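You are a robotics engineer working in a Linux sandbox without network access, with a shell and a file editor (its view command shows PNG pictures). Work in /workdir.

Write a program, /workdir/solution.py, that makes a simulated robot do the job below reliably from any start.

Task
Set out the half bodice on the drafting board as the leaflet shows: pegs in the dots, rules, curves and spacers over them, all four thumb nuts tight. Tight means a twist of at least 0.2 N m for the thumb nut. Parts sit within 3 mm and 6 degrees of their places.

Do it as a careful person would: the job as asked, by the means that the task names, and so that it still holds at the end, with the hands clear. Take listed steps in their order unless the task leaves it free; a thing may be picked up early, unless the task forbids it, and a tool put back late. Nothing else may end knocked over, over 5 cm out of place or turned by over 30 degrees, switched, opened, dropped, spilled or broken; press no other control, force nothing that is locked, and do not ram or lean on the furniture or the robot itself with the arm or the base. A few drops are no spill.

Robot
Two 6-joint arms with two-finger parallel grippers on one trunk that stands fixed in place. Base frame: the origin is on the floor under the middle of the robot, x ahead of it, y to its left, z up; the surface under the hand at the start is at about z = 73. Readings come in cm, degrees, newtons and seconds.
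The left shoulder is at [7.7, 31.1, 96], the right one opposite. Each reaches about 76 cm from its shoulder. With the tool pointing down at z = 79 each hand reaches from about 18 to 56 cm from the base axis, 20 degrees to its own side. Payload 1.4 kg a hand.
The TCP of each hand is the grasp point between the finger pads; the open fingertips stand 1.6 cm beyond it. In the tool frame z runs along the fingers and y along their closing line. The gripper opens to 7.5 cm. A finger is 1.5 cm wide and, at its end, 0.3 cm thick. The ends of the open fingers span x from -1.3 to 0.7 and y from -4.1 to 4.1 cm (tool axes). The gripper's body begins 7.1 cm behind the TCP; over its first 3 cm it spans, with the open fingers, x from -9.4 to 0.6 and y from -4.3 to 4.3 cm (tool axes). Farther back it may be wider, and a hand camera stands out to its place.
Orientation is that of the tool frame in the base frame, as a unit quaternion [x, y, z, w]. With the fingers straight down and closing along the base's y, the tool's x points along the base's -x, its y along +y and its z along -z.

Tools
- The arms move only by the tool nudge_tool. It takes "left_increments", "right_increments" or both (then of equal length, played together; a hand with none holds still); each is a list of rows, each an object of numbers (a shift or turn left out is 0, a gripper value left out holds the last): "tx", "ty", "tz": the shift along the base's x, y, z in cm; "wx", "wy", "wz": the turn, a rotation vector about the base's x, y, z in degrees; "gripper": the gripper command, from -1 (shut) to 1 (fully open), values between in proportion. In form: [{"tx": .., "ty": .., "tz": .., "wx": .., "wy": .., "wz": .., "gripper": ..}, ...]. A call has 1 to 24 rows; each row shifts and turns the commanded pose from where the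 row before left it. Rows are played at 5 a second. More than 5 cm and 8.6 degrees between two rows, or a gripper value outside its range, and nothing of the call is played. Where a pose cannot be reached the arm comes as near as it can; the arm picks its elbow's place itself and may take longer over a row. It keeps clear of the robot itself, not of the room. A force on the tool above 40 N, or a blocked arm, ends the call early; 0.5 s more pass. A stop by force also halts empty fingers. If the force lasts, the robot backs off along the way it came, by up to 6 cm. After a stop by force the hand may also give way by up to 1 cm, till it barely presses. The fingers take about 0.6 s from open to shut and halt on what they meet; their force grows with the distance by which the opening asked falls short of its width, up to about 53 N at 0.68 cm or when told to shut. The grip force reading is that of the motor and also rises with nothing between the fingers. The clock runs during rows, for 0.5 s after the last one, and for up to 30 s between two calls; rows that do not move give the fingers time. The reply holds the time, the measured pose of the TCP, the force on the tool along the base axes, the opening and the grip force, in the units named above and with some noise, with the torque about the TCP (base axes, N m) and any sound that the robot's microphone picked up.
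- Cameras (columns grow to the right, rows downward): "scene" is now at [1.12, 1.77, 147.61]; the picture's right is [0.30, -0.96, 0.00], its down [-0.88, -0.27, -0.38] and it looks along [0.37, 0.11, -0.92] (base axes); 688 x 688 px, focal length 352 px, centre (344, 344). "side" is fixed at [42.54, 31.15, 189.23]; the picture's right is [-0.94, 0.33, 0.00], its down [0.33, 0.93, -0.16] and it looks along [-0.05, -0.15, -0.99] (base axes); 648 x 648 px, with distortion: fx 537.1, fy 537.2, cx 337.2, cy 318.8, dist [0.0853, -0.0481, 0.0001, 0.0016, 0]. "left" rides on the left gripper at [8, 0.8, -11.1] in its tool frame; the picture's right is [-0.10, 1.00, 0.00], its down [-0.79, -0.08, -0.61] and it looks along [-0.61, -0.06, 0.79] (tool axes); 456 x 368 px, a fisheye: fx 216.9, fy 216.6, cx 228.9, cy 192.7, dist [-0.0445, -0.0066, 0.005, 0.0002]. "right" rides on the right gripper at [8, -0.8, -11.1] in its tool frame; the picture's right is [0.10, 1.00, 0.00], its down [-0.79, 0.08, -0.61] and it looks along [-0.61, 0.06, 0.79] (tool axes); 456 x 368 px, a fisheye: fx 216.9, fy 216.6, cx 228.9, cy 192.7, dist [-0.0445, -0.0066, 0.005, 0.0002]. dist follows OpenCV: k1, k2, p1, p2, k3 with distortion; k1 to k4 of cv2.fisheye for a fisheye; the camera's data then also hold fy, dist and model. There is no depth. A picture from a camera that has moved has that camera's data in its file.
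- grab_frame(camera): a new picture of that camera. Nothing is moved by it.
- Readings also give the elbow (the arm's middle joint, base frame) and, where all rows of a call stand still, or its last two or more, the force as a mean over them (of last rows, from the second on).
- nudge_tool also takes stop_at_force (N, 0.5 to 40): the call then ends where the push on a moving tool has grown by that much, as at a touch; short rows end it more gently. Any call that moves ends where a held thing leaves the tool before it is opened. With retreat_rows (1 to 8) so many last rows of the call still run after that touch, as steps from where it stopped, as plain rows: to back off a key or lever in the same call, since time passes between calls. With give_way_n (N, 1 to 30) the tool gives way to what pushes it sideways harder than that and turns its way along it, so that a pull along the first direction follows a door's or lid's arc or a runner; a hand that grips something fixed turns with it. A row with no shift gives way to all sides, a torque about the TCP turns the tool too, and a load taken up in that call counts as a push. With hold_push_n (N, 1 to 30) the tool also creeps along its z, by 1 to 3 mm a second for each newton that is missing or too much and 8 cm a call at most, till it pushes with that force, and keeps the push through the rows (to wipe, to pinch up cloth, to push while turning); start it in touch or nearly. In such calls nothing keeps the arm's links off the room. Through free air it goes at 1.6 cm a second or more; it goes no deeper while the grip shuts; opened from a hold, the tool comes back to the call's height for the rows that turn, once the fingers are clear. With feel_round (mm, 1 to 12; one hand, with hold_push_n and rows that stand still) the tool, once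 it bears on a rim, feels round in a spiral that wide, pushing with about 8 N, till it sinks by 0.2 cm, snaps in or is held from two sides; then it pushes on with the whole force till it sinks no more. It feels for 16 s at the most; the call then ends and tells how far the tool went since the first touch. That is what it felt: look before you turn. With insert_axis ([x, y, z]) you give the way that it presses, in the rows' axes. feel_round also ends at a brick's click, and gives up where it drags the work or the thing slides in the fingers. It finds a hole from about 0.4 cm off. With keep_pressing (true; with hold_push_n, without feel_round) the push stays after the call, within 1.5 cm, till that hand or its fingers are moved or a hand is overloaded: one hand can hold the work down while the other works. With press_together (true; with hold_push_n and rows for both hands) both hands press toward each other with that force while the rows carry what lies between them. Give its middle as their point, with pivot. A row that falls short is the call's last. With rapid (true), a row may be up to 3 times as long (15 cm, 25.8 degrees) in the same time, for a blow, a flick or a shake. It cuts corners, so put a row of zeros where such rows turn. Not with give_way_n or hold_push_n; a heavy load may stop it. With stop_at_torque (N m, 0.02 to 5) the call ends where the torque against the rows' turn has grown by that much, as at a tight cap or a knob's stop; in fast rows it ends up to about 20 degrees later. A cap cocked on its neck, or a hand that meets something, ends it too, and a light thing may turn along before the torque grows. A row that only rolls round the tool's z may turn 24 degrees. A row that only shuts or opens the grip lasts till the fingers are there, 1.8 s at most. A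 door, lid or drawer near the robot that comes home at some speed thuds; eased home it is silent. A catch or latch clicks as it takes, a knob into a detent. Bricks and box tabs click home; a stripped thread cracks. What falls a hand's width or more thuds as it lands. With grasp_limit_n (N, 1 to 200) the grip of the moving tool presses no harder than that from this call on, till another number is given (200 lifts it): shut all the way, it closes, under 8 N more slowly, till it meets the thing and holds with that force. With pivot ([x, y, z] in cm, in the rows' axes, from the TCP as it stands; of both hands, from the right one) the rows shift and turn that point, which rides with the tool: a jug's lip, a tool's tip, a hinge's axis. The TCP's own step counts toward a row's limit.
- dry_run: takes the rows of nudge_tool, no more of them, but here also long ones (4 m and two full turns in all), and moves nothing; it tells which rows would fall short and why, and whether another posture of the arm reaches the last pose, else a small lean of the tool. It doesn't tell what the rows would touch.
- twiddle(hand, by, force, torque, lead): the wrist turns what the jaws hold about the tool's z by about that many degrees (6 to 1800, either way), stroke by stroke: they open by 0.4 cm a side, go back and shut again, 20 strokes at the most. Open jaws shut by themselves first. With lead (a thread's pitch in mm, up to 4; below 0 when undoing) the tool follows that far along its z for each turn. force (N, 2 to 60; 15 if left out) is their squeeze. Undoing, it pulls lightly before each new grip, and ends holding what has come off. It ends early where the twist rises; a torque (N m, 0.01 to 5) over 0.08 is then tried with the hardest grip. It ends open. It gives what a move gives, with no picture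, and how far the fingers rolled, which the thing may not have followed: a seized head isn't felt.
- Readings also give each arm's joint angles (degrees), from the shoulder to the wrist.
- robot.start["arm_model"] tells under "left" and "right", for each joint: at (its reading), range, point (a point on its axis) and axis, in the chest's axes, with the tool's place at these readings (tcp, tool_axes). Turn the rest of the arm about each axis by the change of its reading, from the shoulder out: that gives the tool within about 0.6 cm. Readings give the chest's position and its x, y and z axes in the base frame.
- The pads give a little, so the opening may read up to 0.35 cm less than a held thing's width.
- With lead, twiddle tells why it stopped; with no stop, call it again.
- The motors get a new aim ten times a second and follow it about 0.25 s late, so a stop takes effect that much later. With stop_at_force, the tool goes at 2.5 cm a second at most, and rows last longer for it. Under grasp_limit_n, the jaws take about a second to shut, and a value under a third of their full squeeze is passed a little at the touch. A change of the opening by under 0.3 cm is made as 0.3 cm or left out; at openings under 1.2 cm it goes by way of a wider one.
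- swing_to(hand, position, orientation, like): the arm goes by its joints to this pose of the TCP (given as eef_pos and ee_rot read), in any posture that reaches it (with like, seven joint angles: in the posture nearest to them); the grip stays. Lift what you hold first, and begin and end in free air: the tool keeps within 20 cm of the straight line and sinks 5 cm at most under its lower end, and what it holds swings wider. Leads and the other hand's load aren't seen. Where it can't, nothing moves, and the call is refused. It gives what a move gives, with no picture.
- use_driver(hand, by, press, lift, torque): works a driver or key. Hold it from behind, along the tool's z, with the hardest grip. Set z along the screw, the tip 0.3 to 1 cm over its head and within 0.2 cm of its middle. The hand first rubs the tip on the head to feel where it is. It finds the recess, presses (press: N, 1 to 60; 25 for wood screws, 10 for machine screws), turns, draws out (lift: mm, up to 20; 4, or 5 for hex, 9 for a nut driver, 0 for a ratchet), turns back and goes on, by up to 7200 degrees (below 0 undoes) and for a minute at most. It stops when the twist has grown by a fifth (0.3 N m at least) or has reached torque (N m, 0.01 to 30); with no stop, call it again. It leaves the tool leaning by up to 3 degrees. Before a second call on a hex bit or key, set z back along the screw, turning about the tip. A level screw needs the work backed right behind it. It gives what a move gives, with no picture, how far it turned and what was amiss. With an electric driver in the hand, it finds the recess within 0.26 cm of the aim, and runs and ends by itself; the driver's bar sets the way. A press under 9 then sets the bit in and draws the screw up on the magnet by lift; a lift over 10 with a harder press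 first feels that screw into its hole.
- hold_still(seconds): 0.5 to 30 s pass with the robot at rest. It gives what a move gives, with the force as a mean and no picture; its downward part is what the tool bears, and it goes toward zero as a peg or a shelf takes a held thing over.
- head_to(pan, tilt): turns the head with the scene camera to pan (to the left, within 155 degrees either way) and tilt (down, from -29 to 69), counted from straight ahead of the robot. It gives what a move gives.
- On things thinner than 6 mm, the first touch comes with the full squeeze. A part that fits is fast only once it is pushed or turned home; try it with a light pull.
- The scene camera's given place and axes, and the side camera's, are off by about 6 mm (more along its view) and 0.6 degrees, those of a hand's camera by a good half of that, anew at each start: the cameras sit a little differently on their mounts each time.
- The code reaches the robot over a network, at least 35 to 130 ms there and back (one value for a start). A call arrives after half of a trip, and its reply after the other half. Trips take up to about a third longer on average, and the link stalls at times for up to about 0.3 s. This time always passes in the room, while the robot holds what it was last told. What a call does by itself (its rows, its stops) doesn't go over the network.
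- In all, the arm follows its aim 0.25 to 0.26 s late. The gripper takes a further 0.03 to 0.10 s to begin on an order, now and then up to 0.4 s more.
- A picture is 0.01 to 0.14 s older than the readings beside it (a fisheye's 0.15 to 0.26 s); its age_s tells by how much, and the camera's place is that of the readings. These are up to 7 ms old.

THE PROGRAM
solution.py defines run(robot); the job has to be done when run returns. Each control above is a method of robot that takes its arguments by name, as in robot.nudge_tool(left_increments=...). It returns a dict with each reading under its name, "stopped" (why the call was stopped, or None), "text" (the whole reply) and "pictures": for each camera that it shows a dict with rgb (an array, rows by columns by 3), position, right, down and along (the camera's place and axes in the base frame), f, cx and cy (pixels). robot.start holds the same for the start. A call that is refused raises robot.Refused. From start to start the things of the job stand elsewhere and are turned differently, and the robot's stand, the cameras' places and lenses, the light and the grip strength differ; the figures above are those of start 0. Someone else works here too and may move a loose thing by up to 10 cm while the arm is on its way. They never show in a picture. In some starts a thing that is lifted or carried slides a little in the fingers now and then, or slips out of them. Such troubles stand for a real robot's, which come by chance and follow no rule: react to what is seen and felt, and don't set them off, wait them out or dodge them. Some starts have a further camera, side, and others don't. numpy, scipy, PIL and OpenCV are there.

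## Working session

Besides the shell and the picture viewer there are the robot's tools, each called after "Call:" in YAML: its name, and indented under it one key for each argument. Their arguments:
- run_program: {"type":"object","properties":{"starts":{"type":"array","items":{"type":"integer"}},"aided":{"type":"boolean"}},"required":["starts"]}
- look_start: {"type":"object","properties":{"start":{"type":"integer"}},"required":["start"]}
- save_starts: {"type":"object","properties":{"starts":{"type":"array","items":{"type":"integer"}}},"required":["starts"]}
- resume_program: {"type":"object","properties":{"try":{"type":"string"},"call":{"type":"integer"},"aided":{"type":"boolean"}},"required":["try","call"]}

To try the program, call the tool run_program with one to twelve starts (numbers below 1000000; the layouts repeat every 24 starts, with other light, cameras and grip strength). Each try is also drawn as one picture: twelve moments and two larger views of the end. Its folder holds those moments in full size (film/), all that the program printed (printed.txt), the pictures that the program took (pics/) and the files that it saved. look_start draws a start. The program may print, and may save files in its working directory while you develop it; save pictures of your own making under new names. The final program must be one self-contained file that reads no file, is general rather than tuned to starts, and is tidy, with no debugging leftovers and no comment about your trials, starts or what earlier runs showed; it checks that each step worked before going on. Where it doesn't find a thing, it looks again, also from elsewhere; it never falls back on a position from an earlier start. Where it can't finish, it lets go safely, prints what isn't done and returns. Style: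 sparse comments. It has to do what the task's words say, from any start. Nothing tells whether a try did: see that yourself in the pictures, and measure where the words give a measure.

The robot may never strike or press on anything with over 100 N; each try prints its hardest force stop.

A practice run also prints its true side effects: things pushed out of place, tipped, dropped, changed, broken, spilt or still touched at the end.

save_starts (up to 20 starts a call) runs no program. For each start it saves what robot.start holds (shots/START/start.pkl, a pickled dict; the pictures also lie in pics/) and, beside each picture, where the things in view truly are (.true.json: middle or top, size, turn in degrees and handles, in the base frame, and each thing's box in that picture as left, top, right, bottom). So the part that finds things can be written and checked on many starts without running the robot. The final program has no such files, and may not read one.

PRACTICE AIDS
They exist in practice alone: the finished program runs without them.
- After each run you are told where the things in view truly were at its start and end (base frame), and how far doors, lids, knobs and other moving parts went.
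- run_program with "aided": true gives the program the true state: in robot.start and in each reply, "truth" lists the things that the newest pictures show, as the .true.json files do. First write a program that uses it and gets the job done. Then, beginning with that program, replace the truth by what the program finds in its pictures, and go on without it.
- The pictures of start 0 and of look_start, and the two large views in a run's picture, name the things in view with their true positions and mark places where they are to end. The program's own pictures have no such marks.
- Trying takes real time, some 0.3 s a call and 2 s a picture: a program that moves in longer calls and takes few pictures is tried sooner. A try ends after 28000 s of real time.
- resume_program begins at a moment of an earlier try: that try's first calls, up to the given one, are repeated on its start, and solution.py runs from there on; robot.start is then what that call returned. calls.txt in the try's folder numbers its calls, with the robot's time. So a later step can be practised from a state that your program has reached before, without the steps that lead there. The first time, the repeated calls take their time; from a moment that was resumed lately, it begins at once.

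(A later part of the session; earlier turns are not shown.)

```bash
cd /workdir && cat src/h_stock.py src/j_job.py
```

```text
# ---------------------------------------------------------------- finding the loose things

def find_pegs(picture, centre, radius):
    """Likely poses of upright pegs round centre, the best first."""
    side = unit(np.cross(UP, picture.place[:3, 3] - centre))
    shaft = np.outer(np.linspace(1.9, 4.3, 7), UP)
    ends = np.outer((0.2, 0.7, 5.0, 5.4), UP)
    X = np.vstack([shaft - 0.15 * side, shaft + 0.15 * side, shaft - 0.75 * side, shaft + 0.75 * side, ends])
    weights = np.r_[[1 / 14] * 14, [-1 / 18] * 18]
    steps = np.arange(-radius, radius, 0.15)
    places = centre + vec(steps[:, None], steps, 0)
    gold = np.minimum(picture.colour(GOLD, True) / 0.2, 1) * picture.open
    score = (picture.sample(gold, picture.pixel(places[:, :, None] + X)) @ weights).astype(np.float32)
    score = cv2.GaussianBlur(score, (0, 0), 1)
    return [shift(places[p]) for p in summits(score, 17, 0.35)]


def find_spacers(picture, known, radius):
    """The same for a spacer: it shows by its rims, since its top may gleam like the table."""
    eye, steps = apply(inv(known), picture.place[:3, 3]), np.arange(-radius, radius, 0.08)
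    offsets, level = vec(steps[:, None], steps, 0), np.log(picture.rgb.max(2) + 20)

    def rises(X, D):
        n = picture.edge_axes(known, X, D)[2]
        uv = picture.pixel(apply(known, X) + offsets[:, :, None])
        rise = picture.sample(level, uv + 1.3 * n) - picture.sample(level, uv - 1.3 * n)
        return np.clip(rise / 0.3, -1, 1) * picture.sample(picture.open, uv)

    rims = [rises(*SPACER.silhouette(eye)), np.abs(rises(*SPACER.hole_rims()))]
    if len(SPACER.wall_top(eye)[0]):
        rims.append(-rises(*SPACER.wall_top(eye)))
    score = np.concatenate(rims, 2).mean(2).astype(np.float32)
    return [shift(known[:3, 3] + offsets[p]) for p in summits(score, 21, 0.25)]


def right_way_round(picture, shape, T):
    """Turn a rule end for end if its middle hole shows at the other place."""
    if shape.lopsided:
        spots = apply(T, np.array([1, -1])[:, None, None] * (shape.holes[1] + ring(0, 0.2, 6)[0]) + UP * THICK)
        beside = spots + 0.8 * (T @ flat(0, 0, 0, shape.headings[0]))[:3, 1] * np.array([1, -1] * 3)[:, None]
        level = picture.sample(picture.grey, picture.pixel(spots)) / (picture.sample(picture.grey, picture.pixel(beside)) + 1)
        here, there = level.mean(1)
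        if picture.shows(spots).all() and there < min(here - 0.1, 0.85):
            return T @ flat(0, 0, 0, np.pi)
    return T


def find_lying(picture, shape, area, z):
    return (find_discs if shape.round else find_slabs)(picture, shape, area, z)


def apart(A, B):
    return norm(A[:2, 3] - B[:2, 3])


class Stock(Table):
    def __init__(self, robot):
        super().__init__(robot)
        self.things = [Thing(name, shape) for name, (shape, _) in PARTS.items()]
        for name, shape, count in (("peg", PEG, 5), ("nut", NUT, 4), ("spacer", SPACER, 3)):
            self.things += [Thing(name, shape) for _ in range(count)]
        self.letdowns = []

    def loose(self, shape):
        return [thing for thing in self.things if thing.shape is shape and thing.place is None]

    def doubts(self, shape, T):
        """How often such a thing was looked for at T in vain."""
        return sum(sought is shape and apart(T, spot) < 1.5 for sought, spot in self.letdowns)

    def on_board(self, T):
        return (np.abs((inv(self.board) @ T)[:2, 3]) < BOARD[2, :2]).all()

    def spot_lying(self, picture, shape, area):
        """Poses of such things on the table or on the board, the likeliest first."""
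        everything = picture.open.copy()
        hide_prism(picture, apply(self.board, BOARD), TOP - 0.5, TOP)
        found = find_lying(picture, shape, area, TABLE)
        picture.open = everything - picture.open
        found += [(score, T) for score, T in find_lying(picture, shape, area, TOP) if self.on_board(T)
                  and norm(apply(self.board, list(PINS.values()))[:, :2] - T[:2, 3], axis=1).min() > 1.2]
        picture.open = everything
        found = [(score - 0.25 * self.doubts(shape, T), T) for score, T in found if score > (0.15 if shape.round else 0.45)]
        return [T for score, T in sorted(found, key=lambda item: -item[0]) if score > -0.3]

    def locate(self, picture, things, area):
        shape = things[0].shape
        for thing, T in zip(things, self.spot_lying(picture, shape, area)):
            T = picture.fit_part(shape, T, T, (1e-4, 1e-4, 0.03, 0.3, 0.3, 1e-3), (2, 1.5))[0]
            thing.pose = right_way_round(picture, shape, T)
            hide_thing(picture, shape, T, -0.1)

    def take_stock(self):
        """Find all that is not yet in its place, with the head camera."""
        picture = self.scene()
        self.follow_board(picture)
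        hide_prism(picture, apply(self.leaflet, LEAFLET), TABLE, LEAFLET_TOP)
        self.hide_known(picture, only_placed=True)
        for shape in [shape for shape, _ in PARTS.values()] + [PEG, NUT, SPACER]:
            if shape is PEG:
                self.spot_rack(picture)
            elif self.loose(shape):
                for thing in self.loose(shape):
                    thing.pose = None
                self.locate(picture, self.loose(shape), WORK_AREA)
        note("stock", [(t.name, None if t.pose is None else t.pose[:3, 3]) for t in self.things if t.place is None])  #D

    def spot_rack(self, picture):
        rack = find_rack(picture)
        if rack is None:
            return
        if self.rack is not None and rack[:3, 0] @ self.rack[:3, 0] < 0:
            rack = rack @ flat(0, 0, 0, np.pi)
        for k, peg in enumerate(thing for thing in self.things if thing.shape is PEG):
            if not peg.lifted:
                peg.pose = shift(apply(rack, (4.0 * k - 8, 0, PEG_IN_RACK - TABLE)))
        self.rack = rack
        hide_prism(picture, apply(rack, RACK * (1, 0.8, 1)), TABLE + 1, RACK_TOP + (1.5 if self.loose(PEG) else 0))

    def nudge_rack(self, step, measured):
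        self.rack = step @ self.rack
        for peg in self.loose(PEG):
            if peg is not measured and not peg.lifted:
                peg.pose = step @ peg.pose

    def hunt(self, shape):
        """Go over the table with the hand cameras for a thing that the head camera does not show."""
        lost = [thing for thing in self.loose(shape) if thing.pose is None][:1]
        for arm in self.arms if lost and shape is not PEG else ():
            for heading, reach in grid((-35, -5, 25, 55), (30, 46)):
                T = from_polar(arm, (reach, arm.side * rad(heading), 91, 0, rad(5), 0))
                if np.isinf(pose_costs(arm, self.relief(), T, 7.5)):
                    continue
                self.travel(arm, T, 7.5)
                arm.hold()
                picture = arm.look()
                hide_prism(picture, apply(self.leaflet, LEAFLET), TABLE, TABLE + 18)
                self.hide_known(picture)
                self.locate(picture, lost, [(c - 16, c + 16) for c in T[:2, 3]])
                if lost[0].pose is not None:
                    return

    def sight(self, arm, thing, search):
        """Measure a loose thing with the hand camera. False if it does not show."""
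        picture, shape, known = arm.look(), thing.shape, thing.pose
        self.hide_known(picture, only_placed=True)
        x, y, z = known[:3, 3]
        guesses = [known]
        if search and shape is PEG:
            guesses = find_pegs(picture, known[:3, 3], 3)
        elif search and shape is SPACER:
            guesses = find_spacers(picture, known, 3)[:3]
        elif search:
            guesses = [T for _, T in find_lying(picture, shape, ((x - 4, x + 4), (y - 4, y + 4)), z)[:3 if shape.round else 1]]
        others = [other.pose for other in self.loose(shape) if other.pose is not None]
        doubt = (rad(0.2), rad(0.2), 1e-4 if shape.round else 0.04, 0.4, 0.4, 0.03)
        floor = z + (1.7 if shape is PEG else -0.1)
        for guess in sorted(guesses, key=lambda T: apart(T, known))[:2] + [known] * search:
            if any(apart(guess, other) < apart(guess, known) for other in others):
                continue
            if shape.lopsided and guess[:3, 0] @ known[:3, 0] < 0:
                guess = guess @ flat(0, 0, 0, np.pi)
            T, share, count = picture.fit_part(shape, guess, guess @ lift(shape.height), doubt, (6, 4, 2.5, 1.5), floor)
            note("sight", picture, thing, T, share, count, "moved", (T[:2, 3] - known[:2, 3]) * 10, deg(wrap(yaw_of(T) - yaw_of(known))))  #D
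            if share > (0.3 if shape is PEG else 0.36 if shape is SPACER else 0.45) and count >= 7:
                thing.pose = right_way_round(picture, shape, levelled(T, z))
                if shape is PEG and search and not thing.lifted:
                    self.nudge_rack(shift((thing.pose - known)[:3, 3]), thing)
                return True
        return False
# ---------------------------------------------------------------- the job

class Job(Hands):
    def choose(self, place):
        """The thing that is easiest to bring to a place, and the first leg of its way."""
        options = [(plan(self.arms, self.relief(thing), self.board, thing, self.board @ place.pose), thing)
                   for thing in self.loose(place.shape) if thing.pose is not None]
        options = [(leg, thing) for leg, thing in options if leg is not None]
        return min(options, key=lambda o: o[0].cost + 6 * self.doubts(place.shape, o[1].pose), default=(None, None))

    def bring(self, place):
        """Take one leg toward filling a place. Gives the arm that filled it, if one did."""
        leg, thing = self.choose(place)
        if leg is None:
            self.hunt(place.shape)
            leg, thing = self.choose(place)
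        if leg is None:
            raise Trouble(f"nothing for {place.name} is in sight and in reach")
        arm = leg.arm
        note("PLAN", place.name, arm.hand, leg.kind, leg.cost, "tilt", deg(lean_of(leg.grip @ pose(about(1, np.pi)))), deg(arm.solve(leg.start @ leg.grip)).round(), deg(arm.solve(leg.end @ leg.grip)).round())  #D
        start = self.approach(leg, thing)
        if start is None:
            return None
        if leg.kind == "drag":
            return self.drag(leg, thing, start)
        self.take(leg, thing, start)
        if leg.kind == "relay":
            return self.lay_down(arm, leg.end)
        self.seat(leg, thing, place)
        thing.place, thing.pose, arm.load = place, self.board @ place.pose, None
        return arm

    def confirm(self, arm, thing):
        """Let go, and look whether the thing lies in its place."""
        shape = thing.shape
        self.let_go(arm, shape.width + 0.8)
        for _ in range(2):
            arm.hold()
            picture = arm.look()
            fingers = picture.open.copy()
            self.hide_known(picture)
            board = self.see_board(picture)[0]
            goal = (self.board if board is None else board) @ thing.place.pose
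            picture.open = fingers
            doubt = (rad(1), rad(1), 1e-4 if shape.round else rad(1), 0.2, 0.2, 0.2)
            T, share, count = picture.fit_part(shape, goal, goal, doubt, (4, 2.5, 1.5), TOP)
            note("confirm", picture, thing, T, share, count, board is not None, (inv(goal) @ T)[:3, 3] * 10, deg(rotvec((inv(goal) @ T)[:3, :3])))  #D
            truth_note(thing.name)  #D
            if share > 0.3 or thing.tight:
                return
            arm.line(lift(4) @ arm.tool)
        thing.place = None
        raise Trouble(f"the {thing.name} does not lie in its place")

    def set_out(self, place):
        for _ in range(14):
            checkpoint(self)  #D
            try:
                there = [thing for thing in self.things if thing.place is place]
                arm = None if there else self.bring(place)
                for thing in self.things:
                    if thing.place is place:
                        return self.confirm(self.run_down(thing) if place.shape is NUT else arm, thing)
            except (Trouble, self.robot.Refused) as trouble:
                note("TROUBLE", trouble)  #D
                self.clear_hands()
                self.take_stock()
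        raise Trouble(f"{place.name} is not in place")
```

```bash
cd /workdir && cat src/i_hands.py; cat ed.py sm.py vm.py an37.py
```

```text
# ---------------------------------------------------------------- taking and putting

PAD = np.array([[0.0, 0.0, 1.2]])
SLIDES = [(0, 0), (0.4, 0), (-0.4, 0), (0.8, 0), (-0.8, 0), (0, 3), (0, -3), (0, 6), (0, -6)]
PECKS = vec((0, 0, 1, -1, 0, 0, 2, -2), (0, 0, 0, 0, 0.8, -0.8, 0, 0), 0) * 0.12


def gripped(grip, start, tool):
    """A part's pose in the tool's frame once the jaws have squared it up between them."""
    off = shift(-PAD[0]) @ inv(start @ grip) @ tool @ shift(PAD[0])
    kept = pose(about(1, rotvec(off[:3, :3])[1]), off[:3, 3] * (1, 0, 1))
    return inv(grip @ shift(PAD[0]) @ kept @ shift(-PAD[0]))


def turned_like(shape, T, model):
    """T, turned as near to model as the part's symmetry allows."""
    if shape.round:
        return flat(*T[:3, 3], yaw_of(model))
    turned = T @ turns(shape)
    return turned[np.abs(wrap(yaw_of(turned) - yaw_of(model))).argmin()]


def holding(arm, shape):
    return abs(arm.opening - shape.width + 0.12) < 0.35


class Hands(Stock):
    def approach(self, leg, thing):
        """Bring the fingertips just over a thing, by sight. Gives its pose; None if it lies otherwise than planned."""
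        arm, shape = leg.arm, thing.shape
        opening = 0 if leg.kind == "drag" else gape(shape)
        tips = lowest_corner(leg.grip, opening)
        self.travel(arm, lift(max(CARRY - leg.start[2, 3] - tips, shape.height - tips + 2.5)) @ leg.start @ leg.grip, opening)
        arm.hold()
        if not self.sight(arm, thing, True):
            self.letdowns.append((shape, thing.pose))
            raise Trouble(f"the {thing.name} is not where it was")
        for attempt in range(5):
            start = turned_like(shape, thing.pose, leg.start)
            if (apart(start, leg.start) > 1.5 or abs(wrap(yaw_of(start) - yaw_of(leg.start))) > rad(10)
                    or slack(arm.solve(start @ leg.grip)) < -2):
                self.rise(arm)
                return None
            T = lift(shape.height - tips + 0.8) @ start @ leg.grip
            if attempt == 4 or attempt and norm((apply(T, PAD) - apply(arm.tool, PAD))[:, :2]) < 0.25:
                return start
            if attempt:
                arm.line(lift(2) @ T, rest=0)
            arm.line(T, rest=3)
            self.sight(arm, thing, False)

    @staticmethod
    def come_down(arm, T):
        """Land at T from above; the joints' friction is taken up better each time."""
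        for attempt in range(3):
            if attempt:
                arm.line(lift(1.8) @ T, rest=0)
            arm.line(T, speed=1.3, rest=3)
            note("land", (apply(arm.tool, PAD) - apply(T, PAD))[0] * 10)  #D
            if norm((apply(arm.tool, PAD) - apply(T, PAD))[0, :2]) < 0.25:
                return

    def take(self, leg, thing, start):
        """Grip a thing, with the fingertips down on what it stands on, and lift it."""
        arm, shape = leg.arm, thing.shape
        T = start @ leg.grip
        ground = lowest_corner(T, gape(shape))
        grounded = shape is not PEG or not thing.lifted
        self.come_down(arm, arm.raised(T, 0.45 * grounded, PAD))
        over = arm.touch(ground) if grounded else 0
        if over > 0.6:
            raise Trouble(f"the fingers came down on something beside the {thing.name}")
        arm.hold(5, opening=0)
        note("grip", thing.name, "over", over, "off", (apply(arm.tool, PAD) - apply(T, PAD))[0] * 10, "width", arm.opening)  #D
        if not holding(arm, shape):
            raise Trouble(f"the fingers did not close on the {thing.name}")
        settled = lift(grounded * (ground - lowest_corner(arm.tool, arm.opening))) @ arm.tool
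        arm.gripped = gripped(leg.grip, start, settled)
        arm.load, arm.origin = (thing, arm.gripped), settled @ arm.gripped
        thing.lifted = True
        if shape is PEG:
            arm.line(lift(2.2) @ arm.tool, speed=0.7, rest=0, free=False)
        self.rise(arm)

    def drag(self, leg, thing, start):
        arm, way = leg.arm, (leg.end - leg.start)[:3, 3]
        T = start @ leg.grip
        self.come_down(arm, arm.raised(T, 0.45, PAD))
        over = arm.touch(lowest_corner(T, 0))
        note("drag", over, way, (arm.tool - T)[:3, 3] * 10)  #D
        arm.line(shift(way - 0.8 * UP) @ arm.tool, speed=0.6, rest=1, free=False)
        note("dragged", (arm.tool - T)[:3, 3] - way, arm.reply[arm.hand + "_ft_force"])  #D
        thing.pose = shift(way) @ start
        self.rise(arm)
        arm.hold()
        if not self.sight(arm, thing, True):
            raise Trouble(f"the {thing.name} did not come along")

    def rise(self, arm):
        T = arm.tool
        lowest = apply(T, PAD)[0, 2] - 0.5 if arm.load is None else (T @ arm.load[1])[2, 3]
        if lowest < CARRY - 0.5:
            arm.line(lift(CARRY - lowest) @ T, rest=0)

    def let_go(self, arm, opening):
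        arm.hold(4, opening=opening)
        arm.load = None
        self.rise(arm)

    def see_load(self, arm, picture):
        """Measure how the load sits in the fingers; it may have slid or tipped between the pads."""
        thing, tool, fingers = arm.load[0], arm.tool, picture.open
        shape = thing.shape
        if shape is PEG:
            picture.open = picture.whole
        frame = pose(about(2, yaw_of(tool)), apply(tool, PAD)[0])
        doubt = (rad(0.4), rad(1.2), 1e-4 if shape.round else rad(0.7), 0.2, 0.1, 0.04)
        fits = []
        for slide, tip in SLIDES:
            start = frame @ pose(about(1, rad(tip)), (slide, 0, 0)) @ inv(frame) @ tool @ arm.gripped
            T, share, count = picture.fit_part(shape, start, frame, doubt, (3, 2, 1.5))
            fits.append(((0.75 if shape.round else 0.9) * count - 3 if fits else count, share, T))
            if fits[0][1] > 0.92:
                break
        best = max(fits, key=lambda fit: fit[0])
        _, share, T = best
        note("held", picture, thing, T, share, best[0], [k for k, f in enumerate(fits) if f is best], "moved", (inv(frame) @ T @ inv(tool @ arm.gripped) @ frame)[:3, 3] * 10, deg(rotvec((inv(frame) @ T @ inv(tool @ arm.gripped) @ frame)[:3, :3])))  #D
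        if share > (0.36 if shape is SPACER else 0.45):
            arm.load = thing, inv(tool) @ T
            if best is not fits[0]:
                arm.gripped = arm.load[1]
        picture.open = fingers

    def inspect(self, arm):
        """From one picture: how the load sits in the fingers, and where the board is."""
        thing = arm.load[0]
        if not holding(arm, thing.shape):
            raise Trouble(f"the {thing.name} slipped out of the fingers")
        picture = arm.look()
        self.see_load(arm, picture)
        hide_thing(picture, thing.shape, arm.tool @ arm.load[1])
        self.hide_known(picture, thing)
        board, count = self.see_board(picture)
        note("board", picture, None, board, *picture.quality[:2], "moved", None if board is None else (board[:3, 3] - self.board[:3, 3]) * 10)  #D
        return self.board if board is None else board

    def carry_over(self, arm, T):
        self.travel(arm, lift(max(CARRY - T[2, 3], 3)) @ T @ inv(arm.load[1]))
        arm.hold()
        return self.inspect(arm)

    def lay_down(self, arm, end):
        thing = arm.load[0]
        self.carry_over(arm, end)
        arm.line(lift(2.0 if thing.shape is PEG else 1.0) @ end @ inv(arm.load[1]))
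        self.push_down(arm, end)
        thing.pose = levelled(arm.tool @ arm.load[1], end[2, 3])
        self.let_go(arm, gape(thing.shape))

    def line_up(self, arm, board, entry, mouths):
        """Bring the load's holes right over the mouths, by sight. Gives the board's pose as last seen."""
        shape = arm.load[0].shape
        gap = 0.5 + 0.022 * norm(mouths[-1] - mouths[0])
        for attempt in range(7):
            points, targets = apply(arm.load[1], shape.holes), apply(board, mouths)
            step, _, miss = arm.wrist_step(points, targets)
            over = (apply(arm.tool, points) - targets)[:, 2].min()
            note("aim", "step", deg(step), "miss", miss * 10, "over", over)  #D
            if not 0.5 * gap < over < gap + 0.7 or np.abs(step).max() > rad(1.5):
                hover = arm.raised(board @ entry @ inv(arm.load[1]), gap, points)
                if over < gap + 1.5:
                    arm.line(lift(2) @ hover, rest=0)
                arm.line(hover, rest=3)
            elif miss < 0.07 or attempt == 6:
                break
            else:
                arm.trim(points, targets, 0.04)
            board = self.inspect(arm)
        return board

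    def seat(self, leg, thing, place):
        """Bring the held thing's holes onto the pins, or a peg's tip into its hole."""
        arm, shape = leg.arm, thing.shape
        end = inv(self.board) @ leg.end
        order = norm((apply(end, shape.holes)[:, None] - place.mouths)[..., :2], axis=2).argmin(1)
        mouths = place.mouths[order] - 0.05 * UP
        span = mouths[-1] - mouths[0]
        entry = pose(rot(np.cross(span, UP) * span[2] / (span @ span + 1e-9)) @ end[:3, :3])
        entry[:3, 3] = (mouths - apply(entry, shape.holes))[[0, -1]].mean(0)
        board = self.carry_over(arm, leg.end)
        for peck in PECKS @ about(2, yaw_of(leg.end @ leg.grip) - yaw_of(board)).T:
            board = self.line_up(arm, board, shift(peck) @ entry, mouths + peck)
            points, targets = apply(arm.load[1], shape.holes), apply(board, mouths)
            z = targets[:, 2].mean()
            depth = z - arm.dip(points.mean(0), z - 0.55)
            shallowest = (targets - apply(arm.tool, points))[:, 2].min()
            note("dip", depth, shallowest, arm.arc_misses(arm.q, points, targets).ravel() * 10, arm.reply[arm.hand + "_ft_force"])  #D
            if shape is NUT and depth > 0.07 and self.catch_thread(arm, board @ end, z):
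                return board @ end
            if shape is not NUT and depth > 0.25 and self.push_home(arm, board @ end, z, shape.holes[place.studs[order]]):
                return board @ end
            arm.look(); note("MISSED", thing.name); truth_note(thing.name)  #D
            height = apply(arm.tool, points)[:, 2].mean()
            if z - height < 0.55:
                arm.gripped = inv(arm.tool) @ lift(0.7 * np.clip(shallowest - 0.08, -0.4, 0.4)) @ arm.tool @ arm.gripped
            arm.line(lift(z + 3 - height) @ arm.tool, rest=2)
            board = self.inspect(arm)
        raise Trouble(f"the {thing.name} does not go on")

    def push_down(self, arm, goal):
        """Lower the load to goal in short steps. Gives how far over it the load stops."""
        held = arm.load[1]
        left = (arm.tool @ held)[2, 3] - goal[2, 3]
        for _ in range(8):
            arm.line(lift(max(left - 1.1, -0.5)) @ goal @ inv(held), speed=0.6, rest=1, free=False)
            before, left = left, (arm.tool @ held)[2, 3] - goal[2, 3]
            note("down", left, (inv(goal) @ arm.tool @ held)[:2, 3] * 10, deg(rotvec((inv(goal) @ arm.tool @ held)[:3, :3])), arm.reply[arm.hand + "_ft_force"])  #D
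            if left > before - 0.15 or left < 0.05:
                break
        return left

    def push_home(self, arm, goal, z, on_studs):
        """Push the load down from the mouths at height z. A hole may catch on a stud's ledge and has to be rocked off it."""
        left, held = self.push_down(arm, goal), arm.load[1]
        if arm.load[0].shape is PEG:
            return left < 0.6
        for force in (4, 6, 7) if len(on_studs) and goal[2, 3] + left < z - 0.55 else ():
            arm.look(); truth_note(arm.load[0].name)  #D
            for point in apply(held, on_studs):
                arm.rock(point, force)
            note("rocked", force, (arm.tool @ held)[2, 3] - goal[2, 3], (inv(goal) @ arm.tool @ held)[:2, 3] * 10)  #D
            left = self.push_down(arm, goal)
            if left < 0.2:
                break
        return left < 0.3 and apart(arm.tool @ held, goal) < 0.5

    def catch_thread(self, arm, seat, stud_top):
        """Turn the held nut with a light push. True if it has sunk onto its stud."""
        held = arm.load[1]
        yaws = turning_room(arm, self.relief(arm.load[0]), seat, inv(held))
        height = stud_top - seat[2, 3]
        wind(arm, seat, inv(held), yaws[-1] if len(yaws) else nut_yaw(arm, seat) - 0.5, (height - 0.5, height - 0.8), free=False)
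        sunk = stud_top - (arm.tool @ held)[2, 3]
        note("thread", sunk, (inv(seat) @ arm.tool @ held)[:2, 3] * 10, arm.reply[arm.hand + "_ft_force"], arm.reply[arm.hand + "_moment"])  #D
        return sunk > 0.35 and apart(arm.tool @ held, seat) < 0.5

    def run_down(self, thing):
        """Screw a nut down, stroke by stroke, and tighten it."""
        relief, seat, (G, own) = self.relief(thing), thing.pose, grips(NUT)
        options = [(arm, grip, turning_room(arm, relief, seat, grip), cost + 0.7 * arm.parked)
                   for arm in self.arms for grip, cost in zip(G, own)]
        arm, grip, yaws, _ = min(options, key=lambda option: option[3] + 80 / (len(option[2]) + 0.01))
        if len(yaws) < 5:
            raise Trouble("there is no room to turn the nut")
        yaws = yaws[thing.spared:max(len(yaws) - thing.spared, thing.spared + 4)]
        note("strokes", arm.hand, deg(lean_of(grip @ pose(about(1, np.pi)))), deg(yaws[0] - yaws[-1]), deg(arm.solve(round_nut(seat, yaws[[0, -1]], grip))).round().tolist())  #D
        if apart(arm.tool @ inv(grip), seat) > 0.5 or abs(arm.tool[2, 2] - grip[2, 2]) > 0.01 or not holding(arm, NUT):
            self.clear_hands()
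            self.travel(arm, round_nut(seat, yaws[0], grip, 4.5), gape(NUT))
            arm.line(round_nut(seat, yaws[0], grip))
        snug, begun = False, thing.turned
        while thing.turned < begun + rad(3000):
            if not wind(arm, seat, grip, yaws[0], rapid=True, free=thing.turned < rad(500), regrip=gape(NUT)):
                thing.spared += 2
                raise Trouble("the hand could not swing round the nut")
            note("back", (arm.tool @ inv(grip))[:3, 3] - seat[:3, 3], arm.opening)  #D
            if not holding(arm, NUT):
                thing.place = None
                raise Trouble("the nut is not on its stud")
            if snug and tighten(arm, seat, grip) or thing.turned > rad(SHORT_NUT):
                thing.tight = True
                return arm
            brisk = thing.turned + yaws[0] - yaws[-1] < rad(1850)
            snug = not wind(arm, seat, grip, yaws[-1], rapid=brisk, rest=0, free=False, stop_at_torque=0.25)
            thing.turned += yaws[0] - nut_yaw(arm, seat)
            note("cw", deg(thing.turned), (arm.tool @ inv(grip))[:3, 3] - seat[:3, 3], arm.opening, arm.reply[arm.hand + "_ft_force"], arm.reply[arm.hand + "_moment"])  #D
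        raise Trouble("the nut does not get tight")

    def set_aside(self, arm):
        """Lay the load on the bare board, or else back where it came from."""
        thing, held = arm.load
        relief = self.relief(thing)
        self.rise(arm)
        costs, ends = grip_costs(arm, relief, thing.shape, resting_places(self.board, relief, thing.shape), inv(held)[None], gape(thing.shape))
        self.lay_down(arm, ends[costs.argmin(), 0] if np.isfinite(costs).any() else arm.origin)

    def clear_hands(self):
        for arm in self.arms:
            if arm.load is not None and holding(arm, arm.load[0].shape):
                self.set_aside(arm)
            elif not arm.parked:
                self.let_go(arm, arm.opening + 1 if arm.opening > 0.4 else 0)


def nut_yaw(arm, seat):
    x, y = seat[:2, 3] - arm.foot[:2]
    return np.arctan2(y, x) + wrap(yaw_of(arm.tool) + np.pi - np.arctan2(y, x))


def wind(arm, seat, grip, yaw, heights=(NUT_HOLD, NUT_HOLD), rapid=False, rest=1, **options):
    """Swing the hand round a stud."""
    start = nut_yaw(arm, seat)
    n = int(abs(deg(yaw - start)) / (14 if rapid else 7.5)) + 2
    t = (np.arange(1, n + 1) / n + eased(n)) / 2 if rapid else np.linspace(0.04, 1, n)
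    path = round_nut(seat, start + t * (yaw - start), grip, np.interp(t, (0, 1), heights))
    return arm.follow(arm.solve(path), rest, rapid=rapid, **options)


def tighten(arm, seat, grip):
    """Turn on in small steps till the wrist feels twice the twist that is asked for, on top of its own friction."""
    start, twists = nut_yaw(arm, seat), []
    for step in rad(np.arange(2, 30, 2)):
        arm.follow([arm.solve(round_nut(seat, start - step, grip))], free=False)
        twists.append(arm.reply[arm.hand + "_moment"][2])
        if min(twists[-2:]) > 0.5 and len(twists) > 1:
            break
    note("tighten", twists)  #D
    return max(twists) > 0.42


def sub(f,a,b):
    f='src/'+[x for x in __import__('os').listdir('src') if x.startswith(f)][0]
    s=open(f).read();assert s.count(a)==1,(f,a,s.count(a));open(f,'w').write(s.replace(a,b))
import sys,re,glob
for d in sorted(glob.glob(f'runs/{sys.argv[1]}_start*'),key=lambda s:int(s.split('start')[1])):
    out=[];cur=None;last=None
    for l in open(d+'/notes.txt'):
        m=re.search(r'PLAN the (.*) (left|right) (seat|relay|drag) (\S+) tilt (\S+)',l)
        if m:
            w=m[1].split();name=w[0][:3] if w[-1]=='part' else w[0][:2]+w[-2][:2].title()
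            if name!=last: out.append(' '+name+':')
            last=name;t=float(m[5]);out.append(m[2][0].upper()+('%d'%t if t>5 else '')+dict(seat='',relay='>',drag='~')[m[3]])
        elif ' dip ' in l: out.append('.')
        elif 'TROUBLE' in l: out.append('?' if 'in sight' in l else '!')
        elif ' STOP ' in l and 'torque' not in l: out.append('F')
        elif ' tighten ' in l: out.append('T')
        elif 'DONE' in l: out.append(' DONE')
        elif ' cpu ' in l: out.append(' '+' '.join(l.split()[1:3]))
    print(d.split('start')[1],re.sub(r'\?+','?',''.join(out)))
# vm.py k x0 y0 x1 y1 cols run:num ...   (p suffix: plain)
from vn import *
k=int(sys.argv[1]);c=list(map(int,sys.argv[2:6]));ims=[]
for a in sys.argv[7:]:
    r,n=a.split(':');r=r if '_' in r else '031_start'+r
    ims+=show(r,[int(n.rstrip('p'))],k,c,n.endswith('p'))
save('v/a.png',tile(ims,int(sys.argv[6])))
from vn import *
ims=[]
for st in range(2,13):
    run=f'031_start{st}';G,N,TR=pickle.load(open(f'runs/{run}/notes.pkl','rb'));P=pics(run);arms,ck=arms_of(run);done=set()
    L={}
    for l in open(f'runs/{run}/notes.txt'):
        w=l.split()
        if len(w)>6 and w[3]=='sight' and w[5]=='spacer': L[int(w[4][1:])]=float(w[6])
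    for tag,m,place,op,name,T in N[::-1]:
        if tag!='sight' or name!='spacer' or m in done: continue
        done.add(m);p=Picture(loadpic(P[m]));p.place=place;known=shift(T[:3,3]+(.3,-.2,0))
        t0=time.time();g=sorted(find_spacers(p,known,4),key=lambda g:apart(g,known));t0=time.time()-t0
        r=[]
        for guess in g[:2]:
            F,share,count,left=p.fit_part(SPACER,guess,guess@lift(.8),(rad(.2),rad(.2),1e-4,.4,.4,.03),(6,4,2.5,1.5),72.9)
            r.append('%.2f %s'%(share,((F-T)[:2,3]*10).round(1)))
        if L[m]<.8: print(st,m,'old',L[m],len(g),r,'%.1fs'%t0)
        else: ims.append((share:=float(r[0].split()[0]) if r else 0,r[:1]))
print(sorted(ims)[:12],len(ims))
```

```bash
cd /workdir && cat vn.py dev.py | head -120; python3 sm.py 033; ls runs | tail -20; df -h . | tail -1
```

```text
# view notes: vn.py run [filter] -> v/a.png
from dev import *
SH={**{n:s for n,(s,_) in PARTS.items()},'peg':PEG,'nut':NUT,'spacer':SPACER}
def pics(run):
    G=pickle.load(open(f"runs/{run}/notes.pkl","rb"))[0];F=sorted(glob.glob(f'runs/{run}/pics/*.png'),key=lambda f:int(os.path.basename(f).split('_')[0]))
    return dict(zip(G,F[-len(G):]))
def show(run,nums,k=2,crop=None,plain=False):
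    N=pickle.load(open(f'runs/{run}/notes.pkl','rb'))[1];P=pics(run);ims=[]
    for n in nums:
        if nums and n not in nums: continue
        p=Picture(loadpic(P[n]));im=canvas(p,k);im*=230/np.percentile(im,98)
        for tag,m,place,op,name,T in N:
            if m!=n or T is None or plain: continue
            p.place=place
            if name is None: dots(im,p.pixel(apply(T,np.vstack([LINES[0],DOT_RIMS[0]]))),k,(0,255,0),1 if k>2 else 0)
            else: dots(im,p.pixel(apply(T,SH[name].silhouette(apply(inv(T),place[:3,3]))[0])),k,(255,0,0),1)
        if crop: im=im[crop[1]*k:crop[3]*k,crop[0]*k:crop[2]*k].copy()
        ims.append(label(im,str(n)))
    return ims
OFF=0
if __name__=='__main__':
    import argparse;a=argparse.ArgumentParser();a.add_argument('run');a.add_argument('nums',type=int,nargs='*');a.add_argument('-k',type=int,default=2);a.add_argument('-c',type=int,nargs=4);a.add_argument('-n',type=int,default=2);a.add_argument('-o',type=int,default=0);a.add_argument('-p',action='store_true');a=a.parse_args();OFF=a.o
    save('v/a.png',tile(show(a.run,a.nums,a.k,a.c,a.p),a.n))
import pickle,json,glob,time,types,os,sys
exec(''.join(open(f).read() for f in sorted(glob.glob('/workdir/src/*.py'))))
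np.set_printoptions(precision=2,suppress=True,linewidth=200)
def loadpic(f):
    d=json.load(open(f[:-4]+'.json'));d['rgb']=cv2.imread(f)[...,::-1];return d
def truth(st):
    T={}
    for f in glob.glob(f'/workdir/shots/{st%24}/pics/*.true.json'):
        for t in json.load(open(f))['things']:T[t['name'],tuple(t['centre'])]=t
    return list(T.values())
def startof(st): return pickle.load(open(f'/workdir/shots/{st}/start.pkl','rb'))
def save(n,a): cv2.imwrite(n,np.clip(a,0,255).astype(np.uint8)[...,::-1])
def tile(ims,cols):
    H=max(a.shape[0] for a in ims);W=max(a.shape[1] for a in ims)
    ims=[cv2.copyMakeBorder(a,0,H-a.shape[0],0,W-a.shape[1],0) for a in ims]
    while len(ims)%cols: ims.append(np.zeros_like(ims[0]))
    return np.vstack([np.hstack(ims[i:i+cols]) for i in range(0,len(ims),cols)])
def canvas(p,k=2): return cv2.resize(p.rgb,None,fx=k,fy=k,interpolation=cv2.INTER_CUBIC)
def dots(im,uv,k=2,col=(255,0,0),r=1):
    for u in np.reshape(uv,(-1,2)): cv2.circle(im,tuple(int(round(x)) for x in (u+.5)*k-.5),r,col,-1)
def label(im,s): cv2.putText(im,s,(4,16),0,.55,(255,255,0),2);return im
def ortho(p,x0,x1,y0,y1,z,res,T=np.eye(4)):
    uv=p.pixel(apply(T,vec(np.arange(x1,x0,-res)[:,None],np.arange(y1,y0,-res),z))).astype(np.float32)
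    return cv2.remap(p.rgb,uv,None,cv2.INTER_CUBIC)
def arms_of(run,c=None):
    C=pickle.load(open(f'/workdir/runs/{run}/cks.pkl','rb'));ck=C[c] if c else list(C.values())[-1];out={}
    for a in ck['arms']:
        x=Arm.__new__(Arm);x.__dict__.update(a);out[x.hand]=x
    return out,ck
def handpic(f,arms):
    a=arms['left' if 'left' in f else 'right'];p=Picture(loadpic(f))
    q=unchain(inv(shift(a.foot))@p.place@inv(a.given_mount));p.tool=a.true(q);p.place=p.tool@a.mount;return p
def picfiles(run): return sorted(glob.glob(f'/workdir/runs/{run}/pics/*.png'),key=lambda f:int(os.path.basename(f).split('_')[0]))
30  peNe:L20. peCh:L20.. peSh:L20.. peMi:L20.. peAr:L20.... gre:R. red:L10. blu:L10. spNa:L20. spSh:L28. spMi:L43~L28. ora:L10. yel:L. pur:R>!R>L. pin:R10..! t1595 w2273
34  peNe:L. peCh:L. peSh:L.. peMi:L.. peAr:L10. gre:R!L.F red:L. blu:L. spNa:L20. spSh:L35.. spMi:L35~L. ora:L10. yel:L. pur:R10>L. pin:R10.. tea:R>! t1404 w2142
37  peNe:L20. peCh:L20. peSh:L20. peMi:L. peAr:L20.... gre:L. red:L. blu:L. spNa:L20. spSh:L28. spMi:L35. ora:L10. yel:L. pur:R>L. pin:R28. tea:R10>L. thWa:R20..! t1505 w2574
38  peNe:L10.. peCh:L10.. peSh:L.. peMi:L. peAr:L10....... gre:R. red:L.. blu:L. spNa:L20. spSh:R28>L. spMi:L42>L. ora:L. yel:L. pur:R20>L.! t1454 w2120
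39  peNe:L. peCh:L. peSh:L20.... peMi:L20.. peAr:L20. gre:L. red:L. blu:L. spNa:L. spSh:R20>L. spMi:L35. ora:L!L. yel:L. pur:R10>L. pin:R10>L.F tea:R>! t1446 w2134
40  peNe:L. peCh:L. peSh:L. peMi:L. peAr:L. gre:R>L. red:L. blu:L. spNa:L28. spSh:R35. spMi:R35. ora:L10. yel:L. pur:R10>L. pin:R.! t1442 w2190
41  peNe:L.. peCh:L.. peSh:L. peMi:L. peAr:L. gre:L. red:L. blu:L. spNa:L28.. spSh:R>L. spMi:R35. ora:L.... yel:L. pur:R20>L. pin:R10.! t1478 w2174
42  peNe:L. peCh:L. peSh:L.. peMi:L. peAr:L.. gre:L10.F red:L. blu:L. spNa:L20. spSh:L35!L. spMi:L35~L. ora:L. yel:L. pur:R20>L. pin:R20. tea:R>L.! t1365 w2147
44  peNe:L10.. peCh:L10.. peSh:L.. peMi:L..F peAr:L10. gre:L. red:L. blu:L. spNa:L20. spSh:R48>L. spMi:L35~L. ora:L25~LL. yel:L. pur:R20>L.! t1496 w2142
45  peNe:L. peCh:L. peSh:L.. peMi:L.. peAr:L. gre:L. red:L. blu:L. spNa:L. spSh:L20. spMi:L20. ora:L28... yel:L. pur:L.. pin:L20. tea:R10>L.! t1412 w2265
46  peNe:L. peCh:L35........!L10. peSh:L. peMi:L10. peAr:L10. gre:R........!R. red:L.! t1722 w2169
47  peNe:L. peCh:L35.F....... peSh:L10.. peMi:L20.. peAr:L42.... gre:R>L. red:L10. blu:L. spNa:L20. spSh:L28. spMi:R20. ora:L10.. yel:L.! t1573 w2108
031_start4
031_start5
031_start6
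031_start7
031_start8
031_start9
032_start26
032_start33
033_start30
033_start34
033_start37
033_start38
033_start39
033_start40
033_start41
033_start42
033_start44
033_start45
033_start46
033_start47
/dev/vda        252G  3.6G   78G   5% /
```

```bash
cd /workdir && grep -n -B1 -A40 'PLAN the peg' runs/033_start30/notes.txt | cut -c1-260 | head -120
```

```text
10-c124 t292 w267 CHECKPOINT
11:c124 t292 w267 PLAN the peg at the neck point left seat 2.16 tilt 20.00 [-5. 61. 62. 41. -2. -3.] [-6. 44. 93. 26. -2. -3.]
12-c128 t304 w277 sight #128 peg 0.65 15 moved [ 4.08 -0.17] -0.00
13-c130 t306 w279 sight #130 peg 0.61 14 moved [ 0.55 -0.59] 0.00
14-c133 t309 w283 sight #133 peg 0.70 16 moved [-2.4   0.52] -0.00
15-c134 t311 w285 land [ 1.12 -0.92  3.52]
16-c138 t317 w291 grip peg over -0.28 off [ 0.22 -0.56 -1.78] width 0.68
17-c143 t325 w304 held #143 peg 0.71 17.25 [2] moved [-4.42  0.19  0.04] [ 0.07 -0.7   0.  ]
18-c143 t325 w304 board #143  1.00 201 moved [ 0.7   0.63 -0.  ]
19-c143 t325 w304 aim step [-4.   -0.45  0.  ] miss 18.90 over 5.70
20-c145 t327 w308 held #145 peg 0.63 24 [0] moved [-0.69 -0.01 -0.05] [-0.    0.24  0.  ]
21-c145 t327 w308 board #145  1.00 160 moved [0.37 0.83 0.12]
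22-c145 t327 w308 aim step [ 0.49 -0.    0.  ] miss 2.08 over 0.62
23-c150 t334 w318 held #150 peg 0.58 22 [0] moved [ 0.36 -0.21 -0.01] [-0.07 -0.13  0.  ]
24-c150 t334 w318 board #150  1.00 160 moved [0.72 0.86 0.01]
25-c150 t334 w318 aim step [-0.43  0.03 -0.  ] miss 1.85 over 0.56
26-c154 t339 w326 held #154 peg 0.61 23 [0] moved [-0.09 -0.26  0.01] [-0.15  0.11  0.  ]
27-c154 t339 w326 board #154  1.00 160 moved [ 0.86  0.85 -0.14]
28-c154 t339 w326 aim step [ 0.07  0.06 -0.  ] miss 0.38 over 0.60
29-c157 t343 w334 dip 0.80 0.80 [ 4.34 -0.26] [-3.1, 0.2, 2.6]
30-c158 t345 w336 down 0.07 [1.31 0.09] [-0.03  0.03  0.07] [2.8, 0.1, 5.3]
31-c159 t346 w339 down 0.06 [1.63 0.06] [-0.03 -0.05  0.07] [1.6, 0.0, 6.9]
32-c163 t351 w344 confirm #163 peg 0.96 24 True [-0.05  0.52  0.01] [-0.07 -0.13  0.  ]
33-c163 t351 w344 TRUTH peg [([58.1, 33.6, 75.8], 85.0, 0), ([57.8, 29.6, 75.8], 85.0, 0), ([49.9, 25.8, 76.0], 80.0, 0), ([57.2, 21.6, 75.8], 85.0, 0), ([56.8, 17.6, 75.8], 85.0, 0)]
34-c163 t351 w344 CHECKPOINT
35:c163 t351 w344 PLAN the peg at the chest point left seat 2.53 tilt 20.00 [-1. 62. 60. 42. -1.  1.] [-24.  52.  79.  33.  -1.  -1.]
36-c166 t355 w347 sight #166 peg 0.65 15 moved [ 0.55 -0.18] -0.00
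37-c168 t357 w348 sight #168 peg 0.70 16 moved [-0.87  0.23] 0.00
38-c169 t359 w350 land [ 0.56 -0.45  1.2 ]
39-c173 t365 w355 grip peg over -0.13 off [ 0.86 -0.4  -0.96] width 0.65
40-c178 t373 w365 held #178 peg 0.66 25 [0] moved [-1.98  0.45  0.04] [0.04 0.05 0.  ]
41-c178 t373 w365 board #178  0.99 176 moved [ 0.55 -0.04 -0.03]
42-c178 t373 w365 aim step [-4.24 -0.37  0.  ] miss 20.03 over 5.16
43-c180 t375 w369 held #180 peg 0.74 28 [0] moved [-2.15  0.48  0.09] [-0.02 -0.17  0.  ]
44-c180 t375 w369 board #180  1.00 149 moved [ 0.26  0.36 -0.21]
45-c180 t375 w369 aim step [ 0.81  0.49 -0.  ] miss 3.93 over 0.86
46-c187 t385 w383 held #187 peg 0.82 20.25 [2] moved [-2.72  0.52 -0.15] [-0.02  0.14 -0.  ]
47-c187 t385 w383 board #187  1.00 150 moved [0.09 0.38 0.03]
48-c187 t385 w383 aim step [ 0.22  0.07 -0.  ] miss 0.99 over 0.80
49-c200 t404 w407 held #200 peg 0.79 30 [0] moved [ 0.07  0.07 -0.02] [-0.02 -0.26 -0.  ]
50-c200 t404 w407 board #200  1.00 149 moved [-0.62  0.78  0.  ]
51-c200 t404 w407 aim step [0.41 0.02 0.  ] miss 1.80 over 0.77
52-c204 t409 w414 held #204 peg 0.74 28 [0] moved [-0.09  0.   -0.04] [-0.04 -0.07  0.  ]
53-c204 t409 w414 board #204  1.00 151 moved [-0.06  0.54 -0.21]
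54-c204 t409 w414 aim step [ 0.    0.03 -0.  ] miss 0.11 over 0.74
55-c207 t413 w421 dip 0.29 0.29 [-0.43  0.31] [-5.3, 2.8, 5.5]
56-c208 t415 w423 down 1.17 [-1.53  0.15] [-0.13  0.89  0.01] [3.5, -0.9, 9.4]
57-c209 t415 w424 MISSED peg
58-c209 t415 w424 TRUTH peg [([57.7, 33.6, 75.8], 87.0, 0), ([49.4, 10.7, 77.5], 64.0, 1), ([49.9, 25.8, 76.0], 80.0, 0), ([57.0, 21.6, 75.8], 87.0, 0), ([56.8, 17.6, 75.8], 87.0, 0)]
59-c211 t417 w428 held #211 peg 0.66 25 [0] moved [ 1.81 -0.14 -0.22] [-0.02  0.45 -0.  ]
60-c211 t417 w428 board #211  0.99 167 moved [ 0.25  0.07 -0.39]
61-c211 t417 w428 aim step [-3.6   0.12 -0.  ] miss 16.58 over 2.72
62-c213 t419 w431 held #213 peg 0.76 29 [0] moved [ 1.95 -0.14 -0.25] [-0.03  0.49 -0.  ]
63-c213 t419 w431 board #213  1.00 150 moved [-0.33  0.57  0.21]
64-c213 t419 w431 aim step [ 0.31  0.04 -0.  ] miss 1.40 over 0.91
65-c226 t438 w457 held #226 peg 0.76 29 [0] moved [ 1.45 -0.03 -0.26] [ 0.03  0.84 -0.  ]
66-c226 t438 w457 board #226  1.00 148 moved [-0.12  0.47 -0.27]
67-c226 t438 w457 aim step [ 0.13  0.01 -0.  ] miss 0.58 over 0.79
68-c228 t441 w462 dip 0.99 0.99 [ 5.14 -2.2 ] [-5.1, 2.6, 1.9]
69-c229 t442 w464 down 0.16 [ 2.57 -0.03] [-0.13 -0.39  0.01] [2.4, -0.8, 7.3]
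70-c230 t444 w467 down 0.16 [2.56 0.23] [-0.06 -0.39  0.03] [0.4, -0.7, 6.2]
71-c234 t448 w473 confirm #234 peg 0.84 21 True [ 0.14  0.55 -0.29] [-0.15 -0.19  0.  ]
72-c234 t448 w473 TRUTH peg [([57.7, 33.6, 75.8], 87.0, 0), ([49.8, 10.5, 76.0], 63.0, 0), ([49.9, 25.8, 76.0], 80.0, 0), ([57.0, 21.6, 75.8], 87.0, 0), ([56.8, 17.6, 75.8], 87.0, 0)]
73-c234 t448 w473 CHECKPOINT
74:c234 t448 w473 PLAN the peg at the shoulder point left seat 3.18 tilt 20.00 [-9. 63. 58. 43. -0.  2.] [ -1.  14. 144.  10. -13. -37.]
75-c237 t452 w477 sight #237 peg 0.48 11 moved [-5.92 -0.48] 0.00
76-c239 t454 w479 sight #239 peg 0.74 17 moved [-0.28  0.62] 0.00
77-c240 t456 w481 land [ 3.26 -0.16  4.27]
78-c242 t459 w484 land [1.73 0.1  2.41]
79-c246 t465 w491 grip peg over -0.29 off [ 0.5   0.31 -2.16] width 0.65
80-c252 t476 w508 held #252 peg 0.74 18.00 [2] moved [-3.83  0.26 -0.03] [-0.01  0.03 -0.  ]
81-c252 t476 w508 board #252  0.98 186 moved [ 0.92  0.87 -0.12]
82-c252 t476 w508 aim step [-7.89  0.11 -0.  ] miss 42.54 over 6.11
83-c254 t478 w511 held #254 peg 0.55 21 [0] moved [ 0.22 -0.12  0.07] [-0.01 -0.7  -0.  ]
84-c254 t478 w511 board #254  0.70 85 moved [1.69 1.44 0.86]
85-c254 t478 w511 aim step [-0.2   0.03 -0.  ] miss 0.86 over 0.34
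86-c259 t485 w521 held #259 peg 0.61 23 [0] moved [ 0.29 -0.18  0.03] [-0.04 -0.4   0.  ]
87-c259 t485 w521 board #259  0.75 93 moved [1.86 1.51 0.56]
88-c259 t485 w521 aim step [-0.11  0.01 -0.  ] miss 0.46 over 0.34
89-c261 t488 w525 dip 0.15 0.15 [-2.37  0.12] [-6.3, 0.6, 10.5]
90-c262 t488 w527 MISSED peg
91-c262 t488 w527 TRUTH peg [([57.6, 33.6, 75.8], 85.0, 0), ([49.8, 10.5, 76.0], 63.0, 0), ([49.9, 25.8, 76.0], 80.0, 0), ([30.5, 30.8, 77.5], 137.0, 1), ([56.1, 17.7, 75.8], 85.0, 0)]
92-c264 t490 w531 held #264 peg 0.63 24 [0] moved [ 0.46 -0.06 -0.07] [-0.06  0.1   0.  ]
93-c264 t490 w531 board #264  0.94 153 moved [0.95 1.32 0.07]
94-c264 t490 w531 aim step [-5.88  0.04 -0.  ] miss 28.37 over 3.03
95-c266 t492 w535 held #266 peg 0.58 22 [0] moved [ 0.92 -0.12 -0.07] [-0.04 -0.07  0.  ]
96-c266 t492 w535 board #266  0.73 85 moved [2.19 1.51 0.9 ]
97-c266 t492 w535 aim step [ 0.21 -0.02  0.  ] miss 0.90 over 0.21
98-c269 t495 w540 held #269 peg 0.58 22 [0] moved [ 0.38 -0.04  0.01] [-0.07 -0.37  0.  ]
99-c269 t495 w540 board #269  0.79 99 moved [1.27 1.52 0.43]
100-c269 t495 w540 aim step [-0.18 -0.47  0.  ] miss 1.77 over 0.64
101-c273 t500 w550 held #273 peg 0.61 23 [0] moved [ 0.19  0.07 -0.06] [-0.   -0.06  0.  ]
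102-c273 t500 w550 board #273  0.77 98 moved [2.35 1.68 0.85]
103-c273 t500 w550 aim step [-0.13 -0.07 -0.  ] miss 0.61 over 0.65
104-c275 t503 w555 dip 0.51 0.51 [3.81 0.47] [-1.4, 0.6, 1.6]
105-c276 t504 w557 down 0.05 [0.75 0.64] [-0.12 -0.39 -0.01] [-1.0, -1.5, 7.5]
106-c280 t508 w564 confirm #280 peg 0.60 15 True [ 1.08  0.53 -0.33] [-0.31  0.53  0.  ]
107-c280 t508 w564 TRUTH peg [([57.6, 33.6, 75.8], 85.0, 0), ([49.8, 10.5, 76.0], 63.0, 0), ([49.9, 25.8, 76.0], 80.0, 0), ([30.9, 30.9, 76.0], 135.0, 5), ([56.1, 17.7, 75.8], 85.0, 0)]
108-c280 t508 w564 CHECKPOINT
109:c280 t508 w564 PLAN the peg at the mid point left seat 2.67 tilt 20.00 [ 4. 62. 60. 42.  1.  5.] [-18.  16. 142.   7.   7.  23.]
110-c284 t516 w570 sight #284 peg 0.87 20 moved [-1.39  0.19] -0.00
111-c286 t518 w572 sight #286 peg 0.74 17 moved [1.21 1.52] -0.00
112-c287 t520 w574 land [ 1.36 -0.63  3.75]
113-c291 t526 w582 grip peg over -0.22 off [ 0.4  -0.63 -1.68] width 0.65
114-c296 t536 w595 held #296 peg 0.74 28 [0] moved [-1.83  0.63  0.06] [ 0.04  0.32 -0.  ]
115-c296 t536 w595 board #296  0.87 268 moved [-0.34  0.2  -0.  ]
116-c296 t536 w595 aim step [-7.72 -0.48  0.  ] miss 40.17 over 6.04
117-c298 t539 w600 held #298 peg 0.76 29 [0] moved [-1.41  0.45  0.08] [ 0.01 -0.36  0.  ]
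118-c298 t539 w600 board #298  0.82 181 moved [ 0.68 -0.33  1.  ]
119-c298 t539 w600 aim step [-0.46  0.47 -0.  ] miss 2.50 over 0.25
120-c305 t548 w616 held #305 peg 0.74 28 [0] moved [-1.6   0.42  0.08] [-0.03 -0.16  0.  ]
121-c305 t548 w616 board #305  0.83 188 moved [ 0.83 -0.46  0.73]
122-c305 t548 w616 aim step [ 0.06  0.03 -0.  ] miss 0.26 over 0.29
123-c307 t551 w621 dip 0.16 0.16 [-0.22  0.17] [-4.2, 1.2, 9.9]
124-c308 t551 w622 MISSED peg
125-c308 t551 w622 TRUTH peg [([30.6, 21.0, 77.5], 38.0, 0), ([49.8, 10.5, 76.0], 63.0, 0), ([49.9, 25.7, 76.0], 80.0, 0), ([30.9, 30.9, 76.0], 135.0, 5), ([56.1, 17.6, 75.8], 88.0, 3)]
126-c310 t553 w625 held #310 peg 0.74 28 [0] moved [-1.37  0.45 -0.06] [-0.    0.86  0.  ]
127-c310 t553 w625 board #310  0.87 191 moved [-0.19 -0.43 -0.11]
128-c310 t553 w625 aim step [-5.19  0.1   0.  ] miss 24.21 over 2.90
129-c312 t555 w629 held #312 peg 0.66 25 [0] moved [-1.03  0.24 -0.02] [-0.03  0.33  0.  ]
```

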